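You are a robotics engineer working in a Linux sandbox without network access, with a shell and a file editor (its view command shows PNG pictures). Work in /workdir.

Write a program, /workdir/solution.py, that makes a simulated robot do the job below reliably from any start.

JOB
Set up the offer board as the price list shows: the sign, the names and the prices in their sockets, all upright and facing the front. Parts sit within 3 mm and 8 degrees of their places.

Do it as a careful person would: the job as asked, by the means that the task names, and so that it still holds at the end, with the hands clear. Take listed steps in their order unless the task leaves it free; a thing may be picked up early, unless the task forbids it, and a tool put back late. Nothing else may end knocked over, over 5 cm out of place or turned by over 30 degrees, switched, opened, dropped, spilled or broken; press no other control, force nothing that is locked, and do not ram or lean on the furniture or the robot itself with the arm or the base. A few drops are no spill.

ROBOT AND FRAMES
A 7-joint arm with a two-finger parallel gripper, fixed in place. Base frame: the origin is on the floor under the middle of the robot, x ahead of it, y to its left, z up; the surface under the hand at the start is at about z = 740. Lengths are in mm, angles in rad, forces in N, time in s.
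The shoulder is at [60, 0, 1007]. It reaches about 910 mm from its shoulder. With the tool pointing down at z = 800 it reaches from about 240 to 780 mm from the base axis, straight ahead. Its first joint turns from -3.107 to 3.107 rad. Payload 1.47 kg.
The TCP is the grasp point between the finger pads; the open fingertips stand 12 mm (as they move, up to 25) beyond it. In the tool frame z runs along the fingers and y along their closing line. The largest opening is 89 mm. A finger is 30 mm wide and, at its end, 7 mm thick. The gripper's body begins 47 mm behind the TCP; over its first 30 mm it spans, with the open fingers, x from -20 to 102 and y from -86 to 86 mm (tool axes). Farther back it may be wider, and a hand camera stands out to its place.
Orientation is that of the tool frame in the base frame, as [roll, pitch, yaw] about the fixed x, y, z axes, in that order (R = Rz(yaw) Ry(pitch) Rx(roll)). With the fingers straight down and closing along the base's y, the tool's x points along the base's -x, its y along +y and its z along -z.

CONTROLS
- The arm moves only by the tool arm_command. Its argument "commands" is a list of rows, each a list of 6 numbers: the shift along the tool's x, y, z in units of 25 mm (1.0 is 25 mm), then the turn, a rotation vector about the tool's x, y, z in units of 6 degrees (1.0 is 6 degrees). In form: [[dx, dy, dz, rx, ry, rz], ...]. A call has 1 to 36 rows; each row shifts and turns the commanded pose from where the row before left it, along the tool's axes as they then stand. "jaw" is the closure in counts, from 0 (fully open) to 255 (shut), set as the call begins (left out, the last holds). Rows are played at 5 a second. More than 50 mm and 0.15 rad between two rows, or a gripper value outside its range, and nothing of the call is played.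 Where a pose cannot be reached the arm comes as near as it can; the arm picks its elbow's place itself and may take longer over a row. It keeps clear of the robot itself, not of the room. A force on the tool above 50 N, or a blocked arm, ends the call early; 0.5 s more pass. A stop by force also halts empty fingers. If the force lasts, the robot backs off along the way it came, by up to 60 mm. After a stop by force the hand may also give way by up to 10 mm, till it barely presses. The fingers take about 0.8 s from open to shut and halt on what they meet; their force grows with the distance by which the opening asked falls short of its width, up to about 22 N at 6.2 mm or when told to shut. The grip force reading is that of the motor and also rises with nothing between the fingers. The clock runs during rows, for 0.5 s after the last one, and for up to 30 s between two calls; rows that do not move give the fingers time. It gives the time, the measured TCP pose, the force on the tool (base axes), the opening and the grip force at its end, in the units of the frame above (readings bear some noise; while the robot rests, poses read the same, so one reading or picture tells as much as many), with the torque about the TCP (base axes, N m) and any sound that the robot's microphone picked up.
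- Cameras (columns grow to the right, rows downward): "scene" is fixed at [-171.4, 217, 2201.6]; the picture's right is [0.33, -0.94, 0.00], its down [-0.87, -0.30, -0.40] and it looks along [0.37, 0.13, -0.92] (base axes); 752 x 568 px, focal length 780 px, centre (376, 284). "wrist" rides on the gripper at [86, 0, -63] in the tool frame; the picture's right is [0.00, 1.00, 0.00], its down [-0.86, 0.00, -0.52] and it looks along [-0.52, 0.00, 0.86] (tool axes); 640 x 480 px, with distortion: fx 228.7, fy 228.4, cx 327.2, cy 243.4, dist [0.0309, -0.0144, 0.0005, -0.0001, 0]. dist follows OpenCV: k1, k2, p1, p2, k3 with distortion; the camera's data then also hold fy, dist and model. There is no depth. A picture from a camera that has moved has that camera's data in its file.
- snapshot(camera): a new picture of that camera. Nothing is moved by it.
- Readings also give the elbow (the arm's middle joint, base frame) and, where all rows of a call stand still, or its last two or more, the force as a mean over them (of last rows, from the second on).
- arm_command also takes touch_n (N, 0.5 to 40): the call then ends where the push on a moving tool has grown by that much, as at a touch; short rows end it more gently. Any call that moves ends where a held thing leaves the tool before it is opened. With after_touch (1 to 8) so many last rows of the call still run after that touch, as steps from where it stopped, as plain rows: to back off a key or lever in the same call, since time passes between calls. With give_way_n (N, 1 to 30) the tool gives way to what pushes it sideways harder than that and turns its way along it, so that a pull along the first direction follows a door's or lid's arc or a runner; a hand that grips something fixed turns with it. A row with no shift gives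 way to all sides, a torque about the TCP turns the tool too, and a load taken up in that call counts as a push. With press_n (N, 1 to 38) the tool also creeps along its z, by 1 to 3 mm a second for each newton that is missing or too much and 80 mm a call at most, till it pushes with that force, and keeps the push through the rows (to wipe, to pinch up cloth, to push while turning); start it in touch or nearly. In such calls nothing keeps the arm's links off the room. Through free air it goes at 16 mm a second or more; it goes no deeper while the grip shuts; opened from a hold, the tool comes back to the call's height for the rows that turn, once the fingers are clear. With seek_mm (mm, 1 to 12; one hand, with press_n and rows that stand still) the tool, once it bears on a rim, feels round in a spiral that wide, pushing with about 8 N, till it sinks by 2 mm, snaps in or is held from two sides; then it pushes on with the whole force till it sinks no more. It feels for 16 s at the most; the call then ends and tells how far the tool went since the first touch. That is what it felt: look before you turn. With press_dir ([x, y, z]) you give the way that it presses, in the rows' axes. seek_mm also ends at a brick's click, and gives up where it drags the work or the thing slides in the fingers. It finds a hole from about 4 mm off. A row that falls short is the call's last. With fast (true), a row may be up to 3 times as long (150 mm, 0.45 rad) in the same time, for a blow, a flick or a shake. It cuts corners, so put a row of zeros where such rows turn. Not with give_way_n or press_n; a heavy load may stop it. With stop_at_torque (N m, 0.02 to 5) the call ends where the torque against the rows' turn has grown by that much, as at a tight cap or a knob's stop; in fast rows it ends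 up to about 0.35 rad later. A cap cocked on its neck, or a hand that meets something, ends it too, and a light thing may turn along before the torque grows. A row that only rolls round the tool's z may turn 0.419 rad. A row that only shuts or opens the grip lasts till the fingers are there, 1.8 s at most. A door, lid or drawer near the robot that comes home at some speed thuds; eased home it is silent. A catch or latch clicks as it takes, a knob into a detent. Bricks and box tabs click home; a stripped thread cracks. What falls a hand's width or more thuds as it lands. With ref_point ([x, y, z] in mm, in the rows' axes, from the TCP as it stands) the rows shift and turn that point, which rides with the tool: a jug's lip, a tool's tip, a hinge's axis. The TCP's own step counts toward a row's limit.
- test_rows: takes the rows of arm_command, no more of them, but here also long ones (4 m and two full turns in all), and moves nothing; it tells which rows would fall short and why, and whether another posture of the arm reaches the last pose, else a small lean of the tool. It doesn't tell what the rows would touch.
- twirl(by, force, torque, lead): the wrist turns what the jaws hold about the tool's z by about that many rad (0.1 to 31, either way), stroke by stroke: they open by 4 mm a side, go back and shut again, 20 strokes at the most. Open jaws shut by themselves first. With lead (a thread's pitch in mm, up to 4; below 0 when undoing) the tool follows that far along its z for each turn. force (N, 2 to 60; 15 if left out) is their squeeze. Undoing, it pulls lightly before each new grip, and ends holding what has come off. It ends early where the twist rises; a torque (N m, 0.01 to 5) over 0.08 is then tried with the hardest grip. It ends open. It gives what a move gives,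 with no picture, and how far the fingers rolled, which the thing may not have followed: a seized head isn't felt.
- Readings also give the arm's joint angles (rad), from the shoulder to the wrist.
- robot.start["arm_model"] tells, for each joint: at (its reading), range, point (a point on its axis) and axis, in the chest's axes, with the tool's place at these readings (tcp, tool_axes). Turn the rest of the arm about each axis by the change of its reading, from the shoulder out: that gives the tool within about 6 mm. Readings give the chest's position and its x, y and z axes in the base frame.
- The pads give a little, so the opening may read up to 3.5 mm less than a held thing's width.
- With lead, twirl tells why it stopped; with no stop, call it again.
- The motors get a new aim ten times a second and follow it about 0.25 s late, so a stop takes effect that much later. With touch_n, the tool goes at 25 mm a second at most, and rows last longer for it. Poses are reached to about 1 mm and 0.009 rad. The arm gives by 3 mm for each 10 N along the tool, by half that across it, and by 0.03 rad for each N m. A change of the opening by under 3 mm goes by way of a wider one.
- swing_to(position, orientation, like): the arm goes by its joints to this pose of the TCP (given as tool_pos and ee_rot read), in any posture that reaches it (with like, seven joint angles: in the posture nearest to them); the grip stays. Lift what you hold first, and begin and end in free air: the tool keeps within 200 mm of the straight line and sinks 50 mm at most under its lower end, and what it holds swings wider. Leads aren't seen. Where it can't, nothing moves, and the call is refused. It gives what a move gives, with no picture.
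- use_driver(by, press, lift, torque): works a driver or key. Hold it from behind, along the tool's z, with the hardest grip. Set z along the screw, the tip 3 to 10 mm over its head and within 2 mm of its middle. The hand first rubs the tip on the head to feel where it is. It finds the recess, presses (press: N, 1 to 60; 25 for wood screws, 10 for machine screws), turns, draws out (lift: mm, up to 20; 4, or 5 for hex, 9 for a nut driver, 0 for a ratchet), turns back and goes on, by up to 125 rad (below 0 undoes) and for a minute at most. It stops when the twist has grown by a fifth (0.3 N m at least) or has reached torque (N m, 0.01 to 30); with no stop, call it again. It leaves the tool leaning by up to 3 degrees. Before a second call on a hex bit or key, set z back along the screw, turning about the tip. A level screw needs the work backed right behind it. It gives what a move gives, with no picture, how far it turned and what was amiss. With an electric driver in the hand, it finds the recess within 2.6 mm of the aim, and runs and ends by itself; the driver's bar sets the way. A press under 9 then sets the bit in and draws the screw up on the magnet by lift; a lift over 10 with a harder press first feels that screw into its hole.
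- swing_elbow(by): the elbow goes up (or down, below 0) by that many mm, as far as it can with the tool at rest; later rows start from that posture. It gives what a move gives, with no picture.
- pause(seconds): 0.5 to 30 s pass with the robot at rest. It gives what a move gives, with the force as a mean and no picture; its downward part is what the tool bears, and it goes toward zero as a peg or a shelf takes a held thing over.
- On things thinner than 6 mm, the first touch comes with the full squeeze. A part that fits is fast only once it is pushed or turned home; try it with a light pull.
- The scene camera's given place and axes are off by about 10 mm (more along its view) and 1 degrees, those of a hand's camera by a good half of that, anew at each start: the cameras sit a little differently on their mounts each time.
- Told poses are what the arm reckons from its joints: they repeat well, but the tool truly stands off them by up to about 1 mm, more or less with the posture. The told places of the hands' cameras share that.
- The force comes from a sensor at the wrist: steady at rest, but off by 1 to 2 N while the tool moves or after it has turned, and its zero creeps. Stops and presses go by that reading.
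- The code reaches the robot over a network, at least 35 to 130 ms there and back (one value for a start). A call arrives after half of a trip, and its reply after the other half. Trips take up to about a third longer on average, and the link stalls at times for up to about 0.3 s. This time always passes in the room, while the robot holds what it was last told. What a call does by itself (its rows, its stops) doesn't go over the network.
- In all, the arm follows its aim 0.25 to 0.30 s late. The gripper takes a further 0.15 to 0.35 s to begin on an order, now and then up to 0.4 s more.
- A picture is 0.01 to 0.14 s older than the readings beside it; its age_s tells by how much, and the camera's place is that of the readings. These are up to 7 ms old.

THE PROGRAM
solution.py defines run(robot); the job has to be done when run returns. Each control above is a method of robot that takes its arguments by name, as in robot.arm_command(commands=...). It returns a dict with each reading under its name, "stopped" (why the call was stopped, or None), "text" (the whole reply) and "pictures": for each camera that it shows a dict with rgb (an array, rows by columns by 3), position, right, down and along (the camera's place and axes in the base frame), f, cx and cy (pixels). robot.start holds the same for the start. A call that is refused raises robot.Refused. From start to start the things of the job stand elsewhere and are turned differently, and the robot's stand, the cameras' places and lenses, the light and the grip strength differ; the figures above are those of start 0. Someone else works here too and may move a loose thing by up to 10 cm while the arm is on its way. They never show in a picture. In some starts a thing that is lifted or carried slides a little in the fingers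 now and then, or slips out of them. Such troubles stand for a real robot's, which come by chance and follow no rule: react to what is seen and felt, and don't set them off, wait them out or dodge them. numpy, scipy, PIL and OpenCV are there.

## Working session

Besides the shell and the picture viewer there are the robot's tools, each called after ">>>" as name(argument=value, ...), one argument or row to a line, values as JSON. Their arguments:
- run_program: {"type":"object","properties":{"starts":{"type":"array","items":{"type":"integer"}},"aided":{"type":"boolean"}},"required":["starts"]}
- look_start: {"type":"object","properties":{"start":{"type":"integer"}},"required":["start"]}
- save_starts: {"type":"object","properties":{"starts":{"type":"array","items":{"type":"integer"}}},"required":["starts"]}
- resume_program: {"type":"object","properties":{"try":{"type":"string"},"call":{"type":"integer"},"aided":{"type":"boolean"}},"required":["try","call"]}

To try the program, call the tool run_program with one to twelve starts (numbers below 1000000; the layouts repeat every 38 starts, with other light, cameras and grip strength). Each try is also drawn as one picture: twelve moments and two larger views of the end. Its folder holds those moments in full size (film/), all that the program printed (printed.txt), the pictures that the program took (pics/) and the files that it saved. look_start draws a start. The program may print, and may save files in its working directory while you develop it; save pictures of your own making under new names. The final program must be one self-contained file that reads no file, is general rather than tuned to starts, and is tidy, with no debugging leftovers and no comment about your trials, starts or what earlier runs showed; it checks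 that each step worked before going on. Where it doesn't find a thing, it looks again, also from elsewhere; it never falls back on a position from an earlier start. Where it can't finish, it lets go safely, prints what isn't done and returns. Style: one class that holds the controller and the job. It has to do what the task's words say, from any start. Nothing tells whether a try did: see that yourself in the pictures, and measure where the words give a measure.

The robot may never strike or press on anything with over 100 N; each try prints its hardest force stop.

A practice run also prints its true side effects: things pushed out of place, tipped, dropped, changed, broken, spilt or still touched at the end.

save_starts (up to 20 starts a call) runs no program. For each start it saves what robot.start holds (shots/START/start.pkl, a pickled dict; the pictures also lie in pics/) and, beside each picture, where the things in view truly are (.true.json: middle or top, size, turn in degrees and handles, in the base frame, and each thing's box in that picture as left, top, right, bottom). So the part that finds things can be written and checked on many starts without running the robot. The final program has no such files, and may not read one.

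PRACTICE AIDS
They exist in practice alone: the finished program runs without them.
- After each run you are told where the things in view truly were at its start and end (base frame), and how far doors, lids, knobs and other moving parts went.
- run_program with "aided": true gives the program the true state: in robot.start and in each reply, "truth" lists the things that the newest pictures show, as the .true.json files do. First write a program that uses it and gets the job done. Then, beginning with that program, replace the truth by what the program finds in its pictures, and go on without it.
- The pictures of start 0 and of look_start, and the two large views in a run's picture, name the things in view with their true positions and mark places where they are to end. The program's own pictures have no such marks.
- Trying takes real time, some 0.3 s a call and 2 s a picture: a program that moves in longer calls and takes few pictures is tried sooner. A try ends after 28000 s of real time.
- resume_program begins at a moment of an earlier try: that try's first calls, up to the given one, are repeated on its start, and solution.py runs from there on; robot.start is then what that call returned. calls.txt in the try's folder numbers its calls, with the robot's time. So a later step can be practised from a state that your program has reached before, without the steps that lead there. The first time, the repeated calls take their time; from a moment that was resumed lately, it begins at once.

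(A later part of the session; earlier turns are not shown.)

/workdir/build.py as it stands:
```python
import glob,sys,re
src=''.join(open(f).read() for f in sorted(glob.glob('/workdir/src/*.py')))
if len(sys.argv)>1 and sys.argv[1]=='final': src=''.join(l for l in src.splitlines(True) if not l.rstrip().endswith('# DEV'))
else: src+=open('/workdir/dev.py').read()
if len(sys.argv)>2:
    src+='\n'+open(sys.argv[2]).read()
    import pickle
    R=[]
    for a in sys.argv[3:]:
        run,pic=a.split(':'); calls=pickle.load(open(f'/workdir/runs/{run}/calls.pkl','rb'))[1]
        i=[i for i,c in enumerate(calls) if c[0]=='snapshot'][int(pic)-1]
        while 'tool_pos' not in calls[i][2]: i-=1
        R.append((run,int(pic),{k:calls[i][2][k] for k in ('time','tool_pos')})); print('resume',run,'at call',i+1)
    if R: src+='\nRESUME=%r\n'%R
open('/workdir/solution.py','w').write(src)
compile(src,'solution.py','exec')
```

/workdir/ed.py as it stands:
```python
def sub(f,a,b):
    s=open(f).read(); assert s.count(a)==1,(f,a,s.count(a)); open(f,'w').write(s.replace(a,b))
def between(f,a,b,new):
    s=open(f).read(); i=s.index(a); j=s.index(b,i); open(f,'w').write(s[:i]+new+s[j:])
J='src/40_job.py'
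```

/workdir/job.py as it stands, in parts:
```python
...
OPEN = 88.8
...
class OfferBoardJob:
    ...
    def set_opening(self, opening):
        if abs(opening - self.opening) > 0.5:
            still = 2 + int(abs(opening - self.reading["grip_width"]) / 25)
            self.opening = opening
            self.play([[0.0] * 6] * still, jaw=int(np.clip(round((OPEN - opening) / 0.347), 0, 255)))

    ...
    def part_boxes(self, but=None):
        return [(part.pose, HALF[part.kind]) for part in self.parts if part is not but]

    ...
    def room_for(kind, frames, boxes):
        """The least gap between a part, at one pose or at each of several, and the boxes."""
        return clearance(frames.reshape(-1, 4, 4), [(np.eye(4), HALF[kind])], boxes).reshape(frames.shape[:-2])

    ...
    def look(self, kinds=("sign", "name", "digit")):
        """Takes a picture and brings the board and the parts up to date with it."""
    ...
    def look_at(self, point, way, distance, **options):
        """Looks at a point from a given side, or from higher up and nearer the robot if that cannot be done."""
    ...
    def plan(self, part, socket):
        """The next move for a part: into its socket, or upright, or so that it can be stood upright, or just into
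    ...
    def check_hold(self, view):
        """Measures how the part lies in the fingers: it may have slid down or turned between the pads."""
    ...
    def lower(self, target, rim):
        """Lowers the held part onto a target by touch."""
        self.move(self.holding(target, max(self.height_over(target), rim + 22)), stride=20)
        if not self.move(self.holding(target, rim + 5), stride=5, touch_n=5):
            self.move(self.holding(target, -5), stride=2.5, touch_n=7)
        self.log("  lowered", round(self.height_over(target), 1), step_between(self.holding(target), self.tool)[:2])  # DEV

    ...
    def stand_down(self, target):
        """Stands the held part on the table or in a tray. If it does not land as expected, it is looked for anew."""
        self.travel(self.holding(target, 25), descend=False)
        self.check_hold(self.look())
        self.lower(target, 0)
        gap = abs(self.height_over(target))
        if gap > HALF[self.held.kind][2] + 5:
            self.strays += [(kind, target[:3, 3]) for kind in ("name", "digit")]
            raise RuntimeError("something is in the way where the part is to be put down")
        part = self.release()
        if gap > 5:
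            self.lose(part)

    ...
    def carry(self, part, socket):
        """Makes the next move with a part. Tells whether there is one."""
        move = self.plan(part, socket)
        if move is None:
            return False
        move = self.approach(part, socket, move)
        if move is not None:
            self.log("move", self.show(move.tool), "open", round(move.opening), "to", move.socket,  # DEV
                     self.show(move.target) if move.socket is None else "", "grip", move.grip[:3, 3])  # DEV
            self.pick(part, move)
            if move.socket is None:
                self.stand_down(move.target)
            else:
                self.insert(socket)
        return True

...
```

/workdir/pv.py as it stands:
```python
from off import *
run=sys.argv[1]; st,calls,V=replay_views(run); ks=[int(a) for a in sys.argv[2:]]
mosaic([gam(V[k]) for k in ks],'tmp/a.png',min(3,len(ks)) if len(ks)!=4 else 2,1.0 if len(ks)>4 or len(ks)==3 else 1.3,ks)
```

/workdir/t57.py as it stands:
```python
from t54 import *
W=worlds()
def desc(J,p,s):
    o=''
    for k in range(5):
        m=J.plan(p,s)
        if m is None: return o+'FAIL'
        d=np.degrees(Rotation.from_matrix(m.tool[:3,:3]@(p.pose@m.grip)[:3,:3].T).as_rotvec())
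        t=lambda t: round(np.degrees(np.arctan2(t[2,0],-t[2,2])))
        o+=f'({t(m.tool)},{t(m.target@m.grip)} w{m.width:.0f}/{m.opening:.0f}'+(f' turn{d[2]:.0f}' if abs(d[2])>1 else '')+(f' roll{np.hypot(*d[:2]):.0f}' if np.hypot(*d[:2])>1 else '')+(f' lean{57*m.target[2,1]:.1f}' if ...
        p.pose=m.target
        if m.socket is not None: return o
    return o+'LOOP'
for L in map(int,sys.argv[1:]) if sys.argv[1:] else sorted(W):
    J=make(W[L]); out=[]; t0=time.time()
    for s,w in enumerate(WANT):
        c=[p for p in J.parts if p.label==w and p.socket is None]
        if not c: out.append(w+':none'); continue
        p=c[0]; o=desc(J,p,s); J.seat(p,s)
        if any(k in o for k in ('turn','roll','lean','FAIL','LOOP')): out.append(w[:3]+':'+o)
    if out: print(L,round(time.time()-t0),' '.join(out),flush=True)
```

```bash
cd /workdir && cat > e_.py <<'E'
from ed import *
sub('t57.py',"w{m.width:.0f}/{m.opening:.0f}'","w{m.width:.0f}/{m.opening:.0f} x{m.grip[0,3]:.0f}'")
E
python e_.py; python t57.py 1 12 19 33 0 27; grep -n "move \|picked\|hold\|lowered" runs/025_start76/log.txt | head -12; grep -n "move \|picked\|hold\|lowered" runs/025_start77/log.txt | head -16
```

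```text
1 14 SUG:(10,10 w18/55 x47 roll24)(0,0 w18/36 x0)
12 11 SUG:(10,10 w18/55 x-26 roll24)(0,0 w18/36 x-0) SPE:(20,20 w14/32 x5 lean0.3)
19 14 SUG:(-40,-40 w18/59 x47 turn-28)(-10,-10 w18/36 x3)
33 5 OYS:(0,0 w18/44 x16 roll12)(0,0 w18/36 x-0)
0 6 SUG:(0,0 w18/44 x0 roll12)(0,0 w18/36 x0)
27 8 3:(20,20 w26/53 x0 roll12)(0,0 w18/36 x0)
40:move [347 658 788|yaw -23 up -0.00 -0.21 -0.98] open 44 to None [171 610 763|yaw 80 up 0.00 0.00 1.00] grip [ 0.  0. 30.]
41:picked 19.6 18.0
44:  hold 0.61 [ 0.7 -0.6  2.5] 0.4
45:  lowered -0.8 [1.9 0.7]
49:move [173 612 785|yaw 80 up -0.00 0.00 -1.00] open 36 to 0  grip [ 0.  0. 22.]
50:picked 17.9 18.0
53:  hold 0.92 [ 0.6  0.3 -1.9] 0.3
55:  lowered 1.9 [1. 0.]
75:move [607 422 781|yaw 24 up 0.00 0.00 -1.00] open 36 to 1  grip [-0.  0. 22.]
76:picked 17.9 18.0
79:  hold 0.92 [ 0.6 -0.4 -1.4] 0.1
81:  lowered 4.6 [0.2 0.9]
34:move [553 646 779|yaw -1 up 0.16 -0.41 -0.90] open 55 to None [119 617 762|yaw 40 up 0.00 0.00 1.00] grip [44.9  0.  21.8]
35:picked 17.9 18.0
38:  hold 0.73 [-1.7  0.3  3.1] 4.4
39:  lowered 31.3 [ 3.1 -0.3]
43:  hold 0.57 [-0.   0.3 -0.9] 1.0
44:  lowered 21.8 [2.2 0.2]
61:move [154 537 784|yaw 126 up -0.00 -0.00 -1.00] open 36 to 0  grip [ 0.  0. 22.]
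62:picked 17.9 18.0
65:  hold 0.81 [ 0.9 -0.5 -0.3] 0.1
67:  lowered 1.5 [-0.1  0.2]
77:move [381 292 780|yaw -49 up 0.00 0.00 -1.00] open 36 to 1  grip [ 0.  0. 22.]
78:picked 17.9 18.0
81:  hold 0.8 [ 1.  -0.2 -0. ] 1.1
83:  lowered 1.2 [-0.2 -0.2]
107:move [567 26 780|yaw 14 up -0.00 0.00 -1.00] open 36 to 2  grip [ 0.  0. 22.]
108:picked 17.9 18.0
```

```bash
cd /workdir && for r in 015_start19 019_start19 019_start57 016_start1 020_start39 016_start12 025_start88; do echo == $r; grep -n "move \|picked\|hold\|lowered\|MISHAP" runs/$r/log.txt | head -8; done; sed -n 30,62p runs/025_start77/log.txt
```

```text
== 015_start19
42:move [325 765 792|yaw 120 up 0.64 0.00 -0.77] open 59 to None [224 414 785|yaw -247 up 1.00 0.00 0.00] grip [42.6  0.  33. ]
43:picked 17.9 18.0
46:  hold 0.8 [1.3 0.2 2.2] 0.3
47:  lowered -0.7 [ 0.8 -1.2]
51:move [234 390 790|yaw 113 up 0.94 -0.00 -0.34] open 36 to 0  grip [ 5.1  0.  25.1]
52:picked 17.9 18.0
55:  hold 0.88 [ 1.1  0.4 -2.9] 0.4
57:  lowered 8.0 [-1.6 -0.2]
== 019_start19
41:move [326 765 785|yaw 119 up 0.64 0.00 -0.77] open 49 to None [224 414 785|yaw -247 up 1.00 0.00 0.00] grip [42.6  0.  26.5]
42:picked 17.9 18.0
45:  hold 0.94 [1.2 0.4 2.2] 0.3
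46:  lowered -0.7 [ 0.7 -0.8]
50:move [235 389 790|yaw 113 up 0.94 -0.00 -0.34] open 36 to 0  grip [ 5.1  0.  25.1]
51:picked 17.9 18.0
54:  hold 0.98 [-0.8  0.3 -1.3] 0.4
56:  lowered 5.1 [-1.7  0.1]
== 019_start57
42:move [322 765 785|yaw 120 up 0.64 -0.00 -0.77] open 49 to None [224 414 759|yaw 113 up 0.00 0.00 1.00] grip [38.6  0.  26.5]
43:picked 17.9 18.0
46:  hold 0.65 [-17.2   0.2  22.1] 0.2
47:  lowered -5.3 [-3.4 -0.1]
61:move [217 412 785|yaw 112 up -0.17 -0.00 -0.98] open 36 to 0  grip [ 2.6  0.  25.8]
62:picked 17.9 18.0
65:  hold 0.86 [ 2.3 -0.7 -1.4] 0.3
67:  lowered 6.0 [-1.3  0.7]
== 016_start1
41:move [518 647 788|yaw 43 up 0.34 -0.00 -0.94] open 73 to 0  grip [10.9  0.  29.1]
42:picked 18.2 18.0
45:  hold 0.89 [ 0.6  0.4 -1.4] 0.1
47:  lowered 0.6 [ 0.2 -0.4]
62:move [379 292 780|yaw -49 up 0.00 0.00 -1.00] open 36 to 1  grip [ 0.  0. 22.]
63:picked 18.2 18.0
66:MISHAP the part slipped out of the fingers [366 408 919|yaw -45 up -0.00 -0.00 -1.00] 
76:move [376 349 784|yaw -47 up 0.00 -0.00 -1.00] open 36 to 1  grip [ 2.  0. 26.]
== 020_start39
43:move [520 648 784|yaw 43 up 0.34 -0.00 -0.94] open 73 to None [551 290 763|yaw 31 up 0.00 0.00 1.00] grip [10.9  0.  25.1]
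44:picked 18.0 18.0
47:  hold UNSEEN
48:  lowered -2.1 [ 0.3 -0.6]
54:move [544 287 785|yaw 30 up -0.00 -0.00 -1.00] open 36 to 0  grip [ 0.  0. 22.]
55:picked 18.0 18.0
58:  hold 0.92 [-0.7 -0.9 -0.2] 0.3
60:  lowered 0.6 [0.2 0.1]
== 016_start12
35:move [480 678 783|yaw 47 up 0.34 0.00 -0.94] open 59 to 0  grip [-10.9   0.   25.1]
36:picked 18.2 18.0
39:  hold 0.96 [-0.2 -0.9 -0. ] 0.3
41:  lowered -0.2 [0.6 0.9]
55:move [648 434 783|yaw 24 up 0.34 -0.00 -0.94] open 26 to 1  grip [-11.1   0.   25.1]
56:picked 18.2 18.0
59:  hold 0.85 [ 1.6 -0.1 -0.5] 0.0
61:  lowered 1.3 [ 0.7 -0.6]
== 025_start88
40:move [498 679 779|yaw 15 up 0.16 -0.41 -0.90] open 55 to None [503 317 762|yaw -144 up 0.00 0.00 1.00] grip [-26.4   0.   21.8]
41:picked 17.8 18.0
44:  hold 0.86 [-0.   0.3 -1.8] 0.4
45:  lowered 1.5 [0.3 0.2]
49:move [503 316 784|yaw 36 up -0.00 0.00 -1.00] open 36 to 0  grip [-0.  0. 22.]
50:picked 17.8 18.0
53:  hold 0.69 [-1.   0.9 -1. ] 0.3
55:  lowered 4.8 [0.7 0.4]
-- picture 10 call 26 t 43.4
  board 0.96 243 [ 0.3 -0.1  0.2 -0.2 -0.   0. ]
serve 0 SUGAR [507 649 758|yaw 3 up -0.00 -0.00 1.00]
-- picture 11 call 30 t 59.1
move [553 646 779|yaw -1 up 0.16 -0.41 -0.90] open 55 to None [119 617 762|yaw 40 up 0.00 0.00 1.00] grip [44.9  0.  21.8]
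picked 17.9 18.0
-- picture 12 call 38 t 83.9
  board 1.0 70 [ 1.8 -0.4 -0.2 -0.1 -0.1 -0.1]
  hold 0.73 [-1.7  0.3  3.1] 4.4
  lowered 31.3 [ 3.1 -0.3]
MISHAP something is in the way where the part is to be put down [156 648 815|yaw 39 up 0.10 -0.00 -1.00] 
-- picture 13 call 44 t 94.4
  new name None [123 619 762|yaw -46 up 0.00 0.00 1.00] 1.3 184
  hold 0.57 [-0.   0.3 -0.9] 1.0
  lowered 21.8 [2.2 0.2]
-- picture 14 call 52 t 108.1
  board 1.0 216 [ 0.1  0.1  0.4 -0.1 -0.   0.1]
  new name SUGAR [154 537 762|yaw 126 up 0.00 0.00 1.00] 1.84 300
-- picture 15 call 55 t 111.9
  board 0.98 42 [ 0.7 -0.4  1.6  0.   0.  -0.1]
-- picture 16 call 58 t 117.3
  board 0.97 117 [-0.   0.7  0.4 -0.  -0.1  0. ]
-- picture 17 call 61 t 123.3
  pinpoint name [138 608 763|yaw 134 up -0.00 0.00 -1.00] 0.9 0.27
-- picture 18 call 64 t 127.8
  board 1.0 55 [ 1.  -0.4  0.2 -0.  -0.  -0. ]
-- picture 19 call 67 t 130.1
  board 1.0 55 [ 1.2 -0.6  0.1 -0.  -0.  -0.1]
serve 0 SUGAR [154 537 762|yaw 125 up 0.00 0.00 1.00]
-- picture 20 call 71 t 134.9
  board 0.93 83 [ 1.1 -0.2  0.6 -0.   0.  -0.1]
move [154 537 784|yaw 126 up -0.00 -0.00 -1.00] open 36 to 0  grip [ 0.  0. 22.]
picked 17.9 18.0
```

```bash
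cd /workdir && python pv.py 025_start77 12 13 14 17 && sed -n 1,30p runs/025_start77/log.txt
```

```text
-- picture 1 call 3 t 4.6
-- picture 2 call 5 t 7.3
-- picture 3 call 7 t 10.0
-- picture 4 call 9 t 12.0
-- picture 5 call 11 t 14.6
furniture ['[279 854 739|yaw -52 up 0.00 -0.00 1.00]', '[942 364 740|yaw 135 up 0.00 0.00 1.00]'] 2
-- picture 6 call 14 t 21.1
-- picture 7 call 17 t 26.5
-- picture 8 call 20 t 31.3
-- picture 9 call 23 t 35.2
calibrate 6 0.12 [  3.    2.8  -0.9   2.7  -2.4 -10.7]
furniture ['[277 851 743|yaw -52 up 0.00 0.00 1.00]', '[940 366 740|yaw 135 up 0.00 0.00 1.00]'] 2
  new sign None [257 719 772|yaw -34 up -0.00 -0.00 1.00] 1.62 579
  new name None [507 649 758|yaw 3 up -0.00 0.00 1.00] 1.58 610
  new name None [232 573 762|yaw 73 up -0.00 0.00 1.00] 1.53 534
  new name None [241 380 758|yaw -79 up -0.00 -0.00 1.00] 1.82 523
  new digit 9 [528 61 758|yaw -143 up 0.00 0.00 1.00] 1.82 692
  new digit None [566 26 758|yaw 15 up -0.00 -0.00 1.00] 1.7 726
  new digit None [635 387 758|yaw 155 up -0.00 0.00 1.00] 1.83 638
  new digit None [693 207 762|yaw -35 up 0.00 0.00 1.00] 1.85 707
  new digit None [652 535 758|yaw -9 up -0.00 0.00 1.00] 1.8 653
  new digit None [349 239 758|yaw 26 up -0.00 -0.00 1.00] 1.75 562
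  new digit None [604 203 762|yaw -41 up 0.00 0.00 1.00] 1.88 659
  new digit None [380 293 758|yaw -49 up -0.00 0.00 1.00] 1.78 550
  new digit None [516 199 762|yaw -62 up -0.00 0.00 1.00] 1.89 619
  new digit None [313 334 758|yaw -42 up -0.00 -0.00 1.00] 1.67 531
  new digit None [813 89 758|yaw -170 up 0.00 0.00 1.00] 1.83 617
  new digit None [723 154 758|yaw 150 up 0.00 -0.00 1.00] 1.73 567
examine name [507 649 758|yaw 3 up -0.00 0.00 1.00] 1
-- picture 10 call 26 t 43.4
```

View /workdir/tmp/a.png

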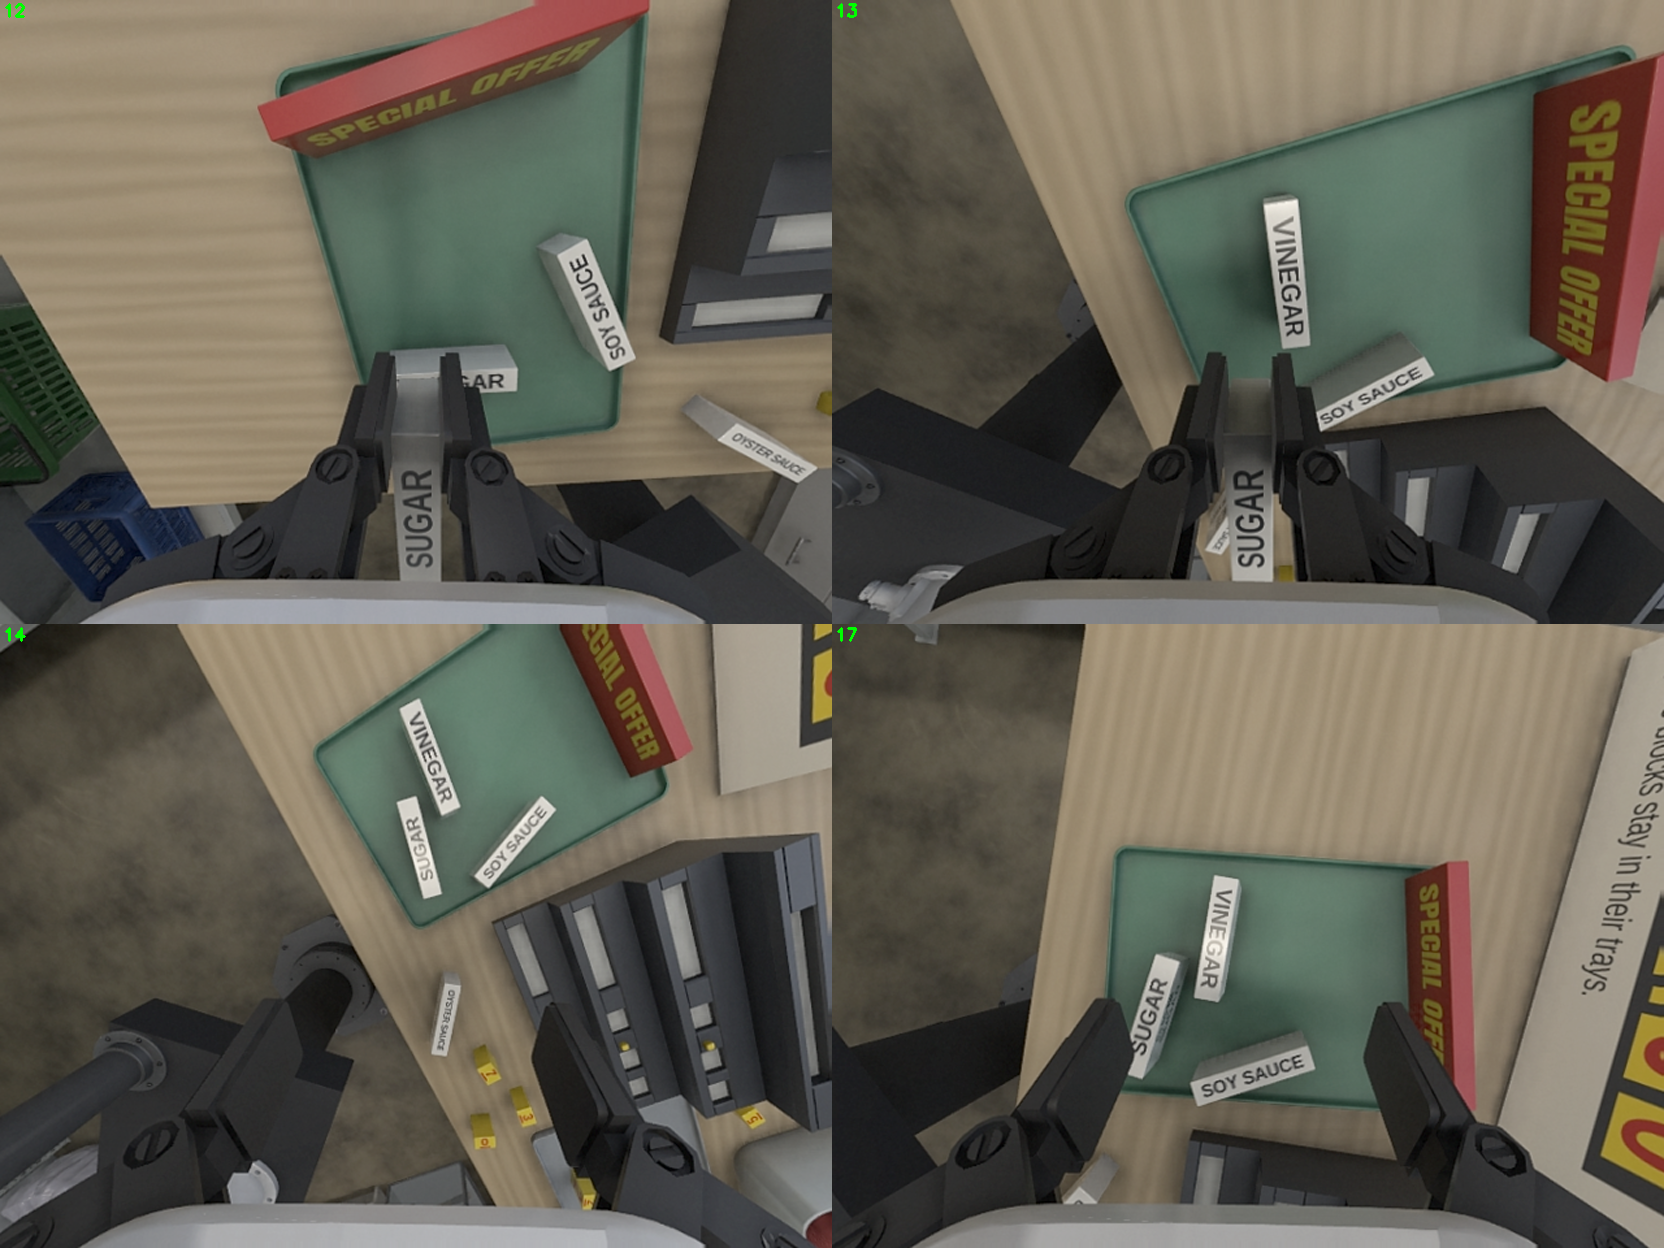

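```bash
cd /workdir && cat > e_.py <<'E'
from ed import *
sub(J,'''        """Makes the next move with a part. Tells whether there is one."""
        move = self.plan(part, socket)
        if move is None:
            return False
''','''        """Makes the next move with a part, after a look at any place it is to be stood on. Tells whether there is one."""
        move = self.plan(part, socket)
        if move is None:
            return False
        if move.socket is None:
            self.set_opening(OPEN)
            self.look_at(move.target[:3, 3], Z, 300)
''')
sub(J,'''        self.check_hold(self.look())
        self.lower(target, 0)
''','''        self.check_hold(self.look())
        if self.room_for(self.held.kind, target, self.part_boxes()) < 5:
            raise RuntimeError("another part stands where this one is to be put down")
        self.lower(target, 0)
''')
E
python e_.py
python build.py && cat src/10_geo.py src/20_img.py
```

```text
# ---------------------------------------------------------------- geometry

def turn(axis, degrees):
    return Rotation.from_rotvec(np.multiply.outer(np.radians(degrees), axis)).as_matrix()


def pose(position=(0, 0, 0), axes=np.eye(3)):
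    position = np.asarray(position, float)
    result = np.zeros(np.broadcast_shapes(position.shape[:-1], axes.shape[:-2]) + (4, 4))
    result[..., :3, :3], result[..., :3, 3], result[..., 3, 3] = axes, position, 1
    return result


def level_pose(x, y, z, yaw):
    return pose((x, y, z), turn(Z, yaw))


def tool_axes(yaw, tilt):
    """Fingers down and the camera's side towards yaw; tilt raises that side."""
    return turn(Z, yaw) @ np.diag([1.0, -1, -1]) @ turn(Y, tilt)


def apply(frame, points):
    return np.asarray(points, float) @ frame[:3, :3].T + frame[:3, 3]


def shifted(frame, shift):
    return pose(frame[..., :3, 3] + shift, frame[..., :3, :3])


def nudged(frame, step):
    """The frame after a shift and a turn (a rotation vector), both in its own axes."""
    return frame @ pose(step[:3], Rotation.from_rotvec(step[3:6]).as_matrix())


def step_between(start, end):
    relative = np.linalg.inv(start) @ end
    return np.r_[relative[:3, 3], Rotation.from_matrix(relative[:3, :3]).as_rotvec()]


def apart(first, second):
    """Distance in mm and angle in degrees between two poses."""
    step = step_between(first, second)
    return np.linalg.norm(step[:3]), np.degrees(np.linalg.norm(step[3:]))


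def differences(frames, frame):
    """How unlike a pose each of several is: a degree counts about as much as a millimetre."""
    return np.linalg.norm((frames - frame)[:, :3, 3], axis=1) + 40 * np.linalg.norm((frames - frame)[:, :3, :3], axis=(1, 2))


def heading(vector):
    return np.degrees(np.arctan2(vector[..., 1], vector[..., 0]))


def polar(radius, azimuth, z):
    return radius * turn(Z, azimuth) @ X + (*SHOULDER[:2], z)


def levelled(frame):
    """The frame turned the least way that stands one of its axes upright."""
    axis = abs(frame[2, :3]).argmax()
    up = frame[:3, axis] * np.sign(frame[2, axis])
    return pose(frame[:3, 3], turn(unit(np.cross(up, Z)), np.degrees(np.arccos(min(up[2], 1)))) @ frame[:3, :3])


def unit(vectors):
    return vectors / (np.linalg.norm(vectors, axis=-1, keepdims=True) + 1e-9)


def ramp(values, low, high):
    return np.clip((values - low) / (high - low), 0, 1)


def grid(*axes):
    return np.stack(np.meshgrid(*axes, indexing="ij"), -1).reshape(-1, len(axes)).astype(float)


def box(frame, low, high):
    """A box as (pose of its middle, half sizes), from two corners in the given frame."""
    low, high = np.array(low, float), np.array(high, float)
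    return frame @ pose((low + high) / 2), abs(high - low) / 2


def box_distance(points, frame, half):
    outside = abs((points - frame[:3, 3]) @ frame[:3, :3]) - half
    return np.linalg.norm(np.maximum(outside, 0), axis=-1) + np.minimum(outside.max(-1), 0)


def box_gaps(frames, halves, others, other_halves):
    """The gap between each box and each of the others, as seen along their faces' normals; below 0 they overlap."""
    axes = np.swapaxes(frames[..., None, :3, :3], -1, -2) @ others[:, :3, :3]
    way = others[:, :3, 3] - frames[..., None, :3, 3]
    own = abs(way[..., None, :] @ frames[..., None, :3, :3])[..., 0, :] - (abs(axes) @ other_halves[..., None])[..., 0]
    theirs = abs(way[..., None, :] @ others[:, :3, :3])[..., 0, :] - (halves[:, None, None] @ abs(axes))[..., 0, :]
    return np.maximum((own - halves[:, None]).max(-1), (theirs - other_halves).max(-1))


def clearance(tools, carried, obstacles):
    """For each pose of the tool, the least gap between the boxes that it carries and the obstacles."""
    middle = tools[:, :3, 3].mean(0)
    reach = np.linalg.norm(tools[:, :3, 3] - middle, axis=1).max() + 230
    near = [(frame, half) for frame, half in obstacles if box_distance(middle, frame, half) < reach]
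    if not near:
        return np.full(len(tools), 50.0)
    frames, halves = map(np.array, zip(*carried))
    return box_gaps(tools[:, None] @ frames, halves, *map(np.array, zip(*near))).min((1, 2))


def screened(points, eye, boxes, margin=0.0):
    """Which points the boxes hide from the eye."""
    hidden = np.zeros(len(points), bool)
    for frame, half in boxes:
        start = (points - frame[:3, 3]) @ frame[:3, :3]
        way = (eye - points) @ frame[:3, :3] + 1e-9
        first, second = (-half - margin - start) / way, (half + margin - start) / way
        enter, leave = np.minimum(first, second).max(1), np.maximum(first, second).min(1)
        hidden |= (enter < leave) & (leave > 0) & (enter < 1)
    return hidden


def board_boxes(board):
    return [box(board, (-BOARD_HALF_WIDTH, front, 0), (BOARD_HALF_WIDTH, back, top)) for front, back, top in STEPS]


def peg_boxes(board):
    return [(board @ pose(peg), np.full(3, 3.5)) for peg in PEGS]


def fingertip(opening):
    """How far the fingertips stand beyond the TCP: the fingers swing on links 55 mm long."""
    return np.sqrt(55.0 ** 2 - (opening / 2 - 9) ** 2) - 30


def hand_boxes(opening, tool=np.eye(4)):
    """The fingers (first six), then their links, the gripper's body and the camera."""
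    tip, inner = fingertip(opening), opening / 2
    finger = (((-15, 0, -13), (15, 7, 0)), ((-15, 0, -38), (15, 13, -13)), ((-15, 0, -52), (15, 19, -38)),
              ((-12, 0, -62), (12, 34, -50)), ((-7, 0, -92), (7, 51 - opening / 9, -60)))
    boxes = [box(tool, (low[0], side * (inner + low[1]), tip + low[2]), (high[0], side * (inner + high[1]), tip + high[2]))
             for low, high in finger for side in (-1, 1)]
    body = (((-26, -51, -90), (28, 51, -47)), ((-38, -49, -150), (38, 49, -90)), ((-40, -55, -185), (40, 40, -150)),
            ((-56, -18, -126), (-26, 18, -80)), ((38, -6, -130), (85, 6, -85)), ((70, -16, -108), (112, 16, -64)))
    return boxes + [box(tool, low, high) for low, high in body]


# ---------------------------------------------------------------- pictures

def make_view(picture, tool, opening):
    """An undistorted picture with its camera and the hand's pose."""
    lens = np.array([[picture["f"], 0, picture["cx"]], [0, picture.get("fy", picture["f"]), picture["cy"]], [0, 0, 1]])
    size = picture["rgb"].shape[1::-1]
    columns, rows = cv2.initUndistortRectifyMap(lens, np.array(picture["dist"], float), None, lens, size, cv2.CV_32F)
    rgb = cv2.remap(picture["rgb"], columns, rows, cv2.INTER_CUBIC, borderMode=cv2.BORDER_REPLICATE)
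    framed = (columns > 2) & (columns < size[0] - 3) & (rows > 2) & (rows < size[1] - 3)
    axes = Rotation.from_matrix(np.array([picture["right"], picture["down"], picture["along"]]).T).as_matrix()
    told = pose(picture["position"], axes)
    return Record(rgb=rgb, lens=lens, framed=framed, valid=framed, told=told, pose=told, tool=tool, opening=opening)


def tints(rgb):
    """Brightness, redness and blueness, as logarithms."""
    logs = np.log(rgb.astype(np.float32) + 4)
    return np.stack([logs[..., 1], logs[..., 0] - logs[..., 1], logs[..., 2] - logs[..., 1]], -1)


def wood_tint(view, known=None):
    """The tint of the table's wood: of the brighter brown pixels, or of those that are like the known tint."""
    pixels = tints(cv2.blur(view.rgb, (3, 3))[::4, ::4]).reshape(-1, 3)
    light, red, blue = pixels.T
    if known is None:
        brown = pixels[(abs(red - 0.08) < 0.16) & (abs(blue + 0.22) < 0.18) & (red - blue > 0.08) & (light > 3.8)]
        return np.median(brown[brown[:, 0] >= np.median(brown[:, 0])], 0)
    alike = light[(np.hypot(red - known[1], blue - known[2]) < 0.06) & (abs(light - known[0]) < 0.5)]
    return np.r_[np.percentile(alike, 65), known[1:]] if len(alike) > 800 else known


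def colours(view, wood):
    """How far each pixel belongs to each of the colours of the job, from 0 to 1."""
    light, red, blue = np.moveaxis(tints(cv2.GaussianBlur(view.rgb, (0, 0), 0.7)) - np.float32(wood), 2, 0)
    lit = ramp(light + np.maximum(red, 0), -1.1, -0.8)
    grey = ramp(blue - red, 0.08, 0.18) * ramp(red, -0.36, -0.28) * ramp(blue, 0.5, 0.4) * ramp(light, -0.65, -0.45)
    maps = Record(light=light, grey=grey, white=grey * ramp(light, 0.15, 0.4),
                  yellow=ramp(-blue, 0.12, 0.4) * ramp(red, 0.5, 0.3) * lit,
                  red=ramp(red, 0.2, 0.45) * lit,
                  green=ramp(-red, 0.26, 0.36) * ramp(blue, 0.3, 0.18) * lit,
                  blue=ramp(blue, 0.4, 0.55),
                  wood=ramp(np.hypot(red, blue), 0.16, 0.09) * ramp(light, -0.65, -0.45))
    maps.glare = ramp(light + red, 0.35, 0.55) * ramp(blue - red, 0.1, 0.02)
    maps.digit = maps.sign = np.minimum(maps.yellow + maps.red + maps.glare, 1)
    maps.name, maps.bright = 0.4 * grey + 0.6 * maps.white, light + red
    return maps


def project(view, points):
    local = (points - view.pose[:3, 3]) @ view.pose[:3, :3]
    return local[..., :2] / np.maximum(local[..., 2:], 1e-3) * np.diag(view.lens)[:2] + view.lens[:2, 2]


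def on_level(view, pixels, z):
    """Where the rays through the pixels meet the height z."""
    rays = np.c_[(np.reshape(pixels, (-1, 2)) - view.lens[:2, 2]) / np.diag(view.lens)[:2], np.ones(np.size(pixels) // 2)]
    rays = rays @ view.pose[:3, :3].T
    return view.pose[:3, 3] + rays * ((z - view.pose[2, 3]) / np.minimum(rays[:, 2], -1e-3))[:, None]


def sample(image, pixels, method=cv2.INTER_LINEAR):
    """The image's values at a list or a table of pixels; 0 outside it."""
    if not pixels.size:
        return np.zeros(pixels.shape[:-1] + image.shape[2:], np.float32)
    table = np.clip(pixels, -1e4, 1e4).astype(np.float32).reshape(len(pixels), -1, 2)
    values = cv2.remap(np.asarray(image, np.float32), table, None, method)
    return values.reshape(pixels.shape[:-1] + image.shape[2:])


def in_sight(view, points):
    return sample(view.valid, project(view, points)) > 0.99


def cover(view, boxes, margin=0.0):
    """The mask of the pixels that the boxes fill."""
    mask = np.zeros(view.rgb.shape[:2], np.uint8)
    for frame, half in boxes:
        corners = apply(frame, CORNERS * (half + margin))
        depth = (corners - view.pose[:3, 3]) @ view.pose[:3, 2]
        if (depth > 5).all():
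            cv2.fillConvexPoly(mask, cv2.convexHull(np.clip(project(view, corners), -2e4, 2e4).round().astype(np.int32)), 1)
    return mask > 0


def sweep(layers, groups, score, middle, reach, spacing, yaws):
    """Slides and turns groups of points over maps of the table and returns the best (score, x, y, yaw).

    layers(points) gives the maps' values at a table of points. Each group is a list of points in the
    thing's frame; score gets, for each group, the mean of the values under its points.
    """
    pad = int(max(np.hypot(g[:, 0], g[:, 1]).max() for g in groups) / spacing) + 2
    count = 2 * int(reach / spacing) + 1
    steps = (np.arange(count + 2 * pad) - pad - count // 2) * spacing
    plane = np.stack(np.meshgrid(middle[0] + steps, middle[1] + steps, [middle[2]], indexing="ij"), -1)[:, :, 0]
    maps = {z: layers(plane + z * Z) for z in {z for g in groups for z in g[:, 2]}}
    best = (-np.inf, 0, 0, 0)
    for yaw in yaws:
        means = []
        for group in groups:
            cells = np.round(group @ turn(Z, yaw).T[:, :2] / spacing).astype(int) + pad
            total = np.zeros_like(maps[group[0, 2]][:count, :count])
            for (i, j), z in zip(cells, group[:, 2]):
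                total += maps[z][i:i + count, j:j + count]
            means.append(total / len(group))
        scores = score(*means)
        i, j = np.unravel_index(scores.argmax(), scores.shape)
        best = max(best, (scores[i, j], *plane[i + pad, j + pad, :2], yaw))
    return best


def outline(half_x, half_y, z, spacing):
    """Points round a level rectangle."""
    return np.array(
        [(x, side * half_y, z) for side in (-1, 1) for x in np.arange(-half_x + spacing / 2, half_x, spacing)] +
        [(side * half_x, y, z) for side in (-1, 1) for y in np.arange(-half_y + spacing / 2, half_y, spacing)], float)


def match_edges(view, image, edges, reach):
    """Looks across a model's edges for the picture's edges, up to reach pixels away.

    edges holds points, their edge's direction, the way outward and the sign of the change of brightness
    that way (0 for either). Gives for each point the offset in pixels, the contrast, and how the offset
    changes as the point moves.
    """
    pixels = project(view, edges.points)
    along = unit(project(view, edges.points + 0.1 * edges.along) - pixels)
    across = along[:, ::-1] * (-1, 1)
    across *= np.sign(np.sum(across * (project(view, edges.points + 0.1 * edges.outward) - pixels), 1))[:, None]
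    offsets = np.arange(-reach - 1, reach + 1.01, 0.25)
    line = pixels[:, None] + offsets[:, None] * across[:, None]
    profile = sum(sample(image, line + side * along[:, None], cv2.INTER_CUBIC) for side in (-1, 0, 1)) / 3
    change = profile[:, 6:] - profile[:, :-6]
    offsets = offsets[3:-3]
    strength = np.sqrt((change ** 2).mean(2)) * (change.mean(2) * edges.sign[:, None] >= 0)
    peaks = (strength[:, 1:-1] >= strength[:, :-2]) & (strength[:, 1:-1] > strength[:, 2:])
    ranking = strength[:, 1:-1] * peaks * (1 - 0.6 * (offsets[1:-1] / reach) ** 2)
    rows, index = np.arange(len(pixels)), ranking.argmax(1) + 1
    before, peak, after = (strength[rows, index + k] for k in (-1, 0, 1))
    offset = offsets[index] + 0.125 * np.clip((before - after) / (before - 2 * peak + after - 1e-9), -1, 1)
    contrast = peak / (profile[rows, index + 3].mean(1) + 0.03) * (ranking.max(1) > 0)
    slope = np.stack([np.sum((project(view, edges.points + 0.1 * axis) - pixels) * across, 1) for axis in (X, Y, Z)], 1) * 10
    return offset, contrast, slope


def edge_weights(offset, contrast, reach):
    return ramp(contrast, 0.06, 0.25) / (1 + (offset / max(0.5, reach / 2.5)) ** 2)


def edge_support(offset, contrast):
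    return ramp(contrast, 0.05, 0.14) * ramp(abs(offset), 1.2, 0.6)


def twist_slopes(slope, points, frame):
    """From slopes by a point's shift to slopes by a step of the frame that carries the points."""
    return np.c_[slope @ frame[:3, :3], np.cross(points - frame[:3, 3], slope) @ frame[:3, :3]]


def placed_edges(frame, points, along, outward, sign, keep):
    axes = frame[:3, :3].T
    return Record(points=apply(frame, points[keep]), along=along[keep] @ axes, outward=outward[keep] @ axes, sign=sign[keep])


def shade(view, channels=(0, 1, 2)):
    """The picture on a scale on which blurred edges keep their place."""
    return (view.rgb[..., list(channels)].astype(np.float32) / 255) ** 1.5


def fit_pose(start, views, images, edges_of, spread, reaches):
    """Fits a thing's pose to the edges in the views. spread tells how far it may be from start, along and
    about its own axes. Gives the pose, the mean support of its edges and their number."""
    frame, stiffness = start, np.diag((0.5 / np.asarray(spread, float)) ** 2)
    for reach in reaches:
        normal, gradient, supports = stiffness.copy(), stiffness @ step_between(frame, start), []
        for view, image in zip(views, images):
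            edges = edges_of(view, frame)
            offset, contrast, slope = match_edges(view, image, edges, reach)
            rows, weights = twist_slopes(slope, edges.points, frame), edge_weights(offset, contrast, reach)
            normal += rows.T @ (rows * weights[:, None])
            gradient += rows.T @ (offset * weights)
            supports.append(edge_support(offset, contrast))
        frame = nudged(frame, np.linalg.solve(normal, gradient))
    supports = np.concatenate(supports)
    return frame, supports.sum() / max(len(supports), 1), len(supports)
```

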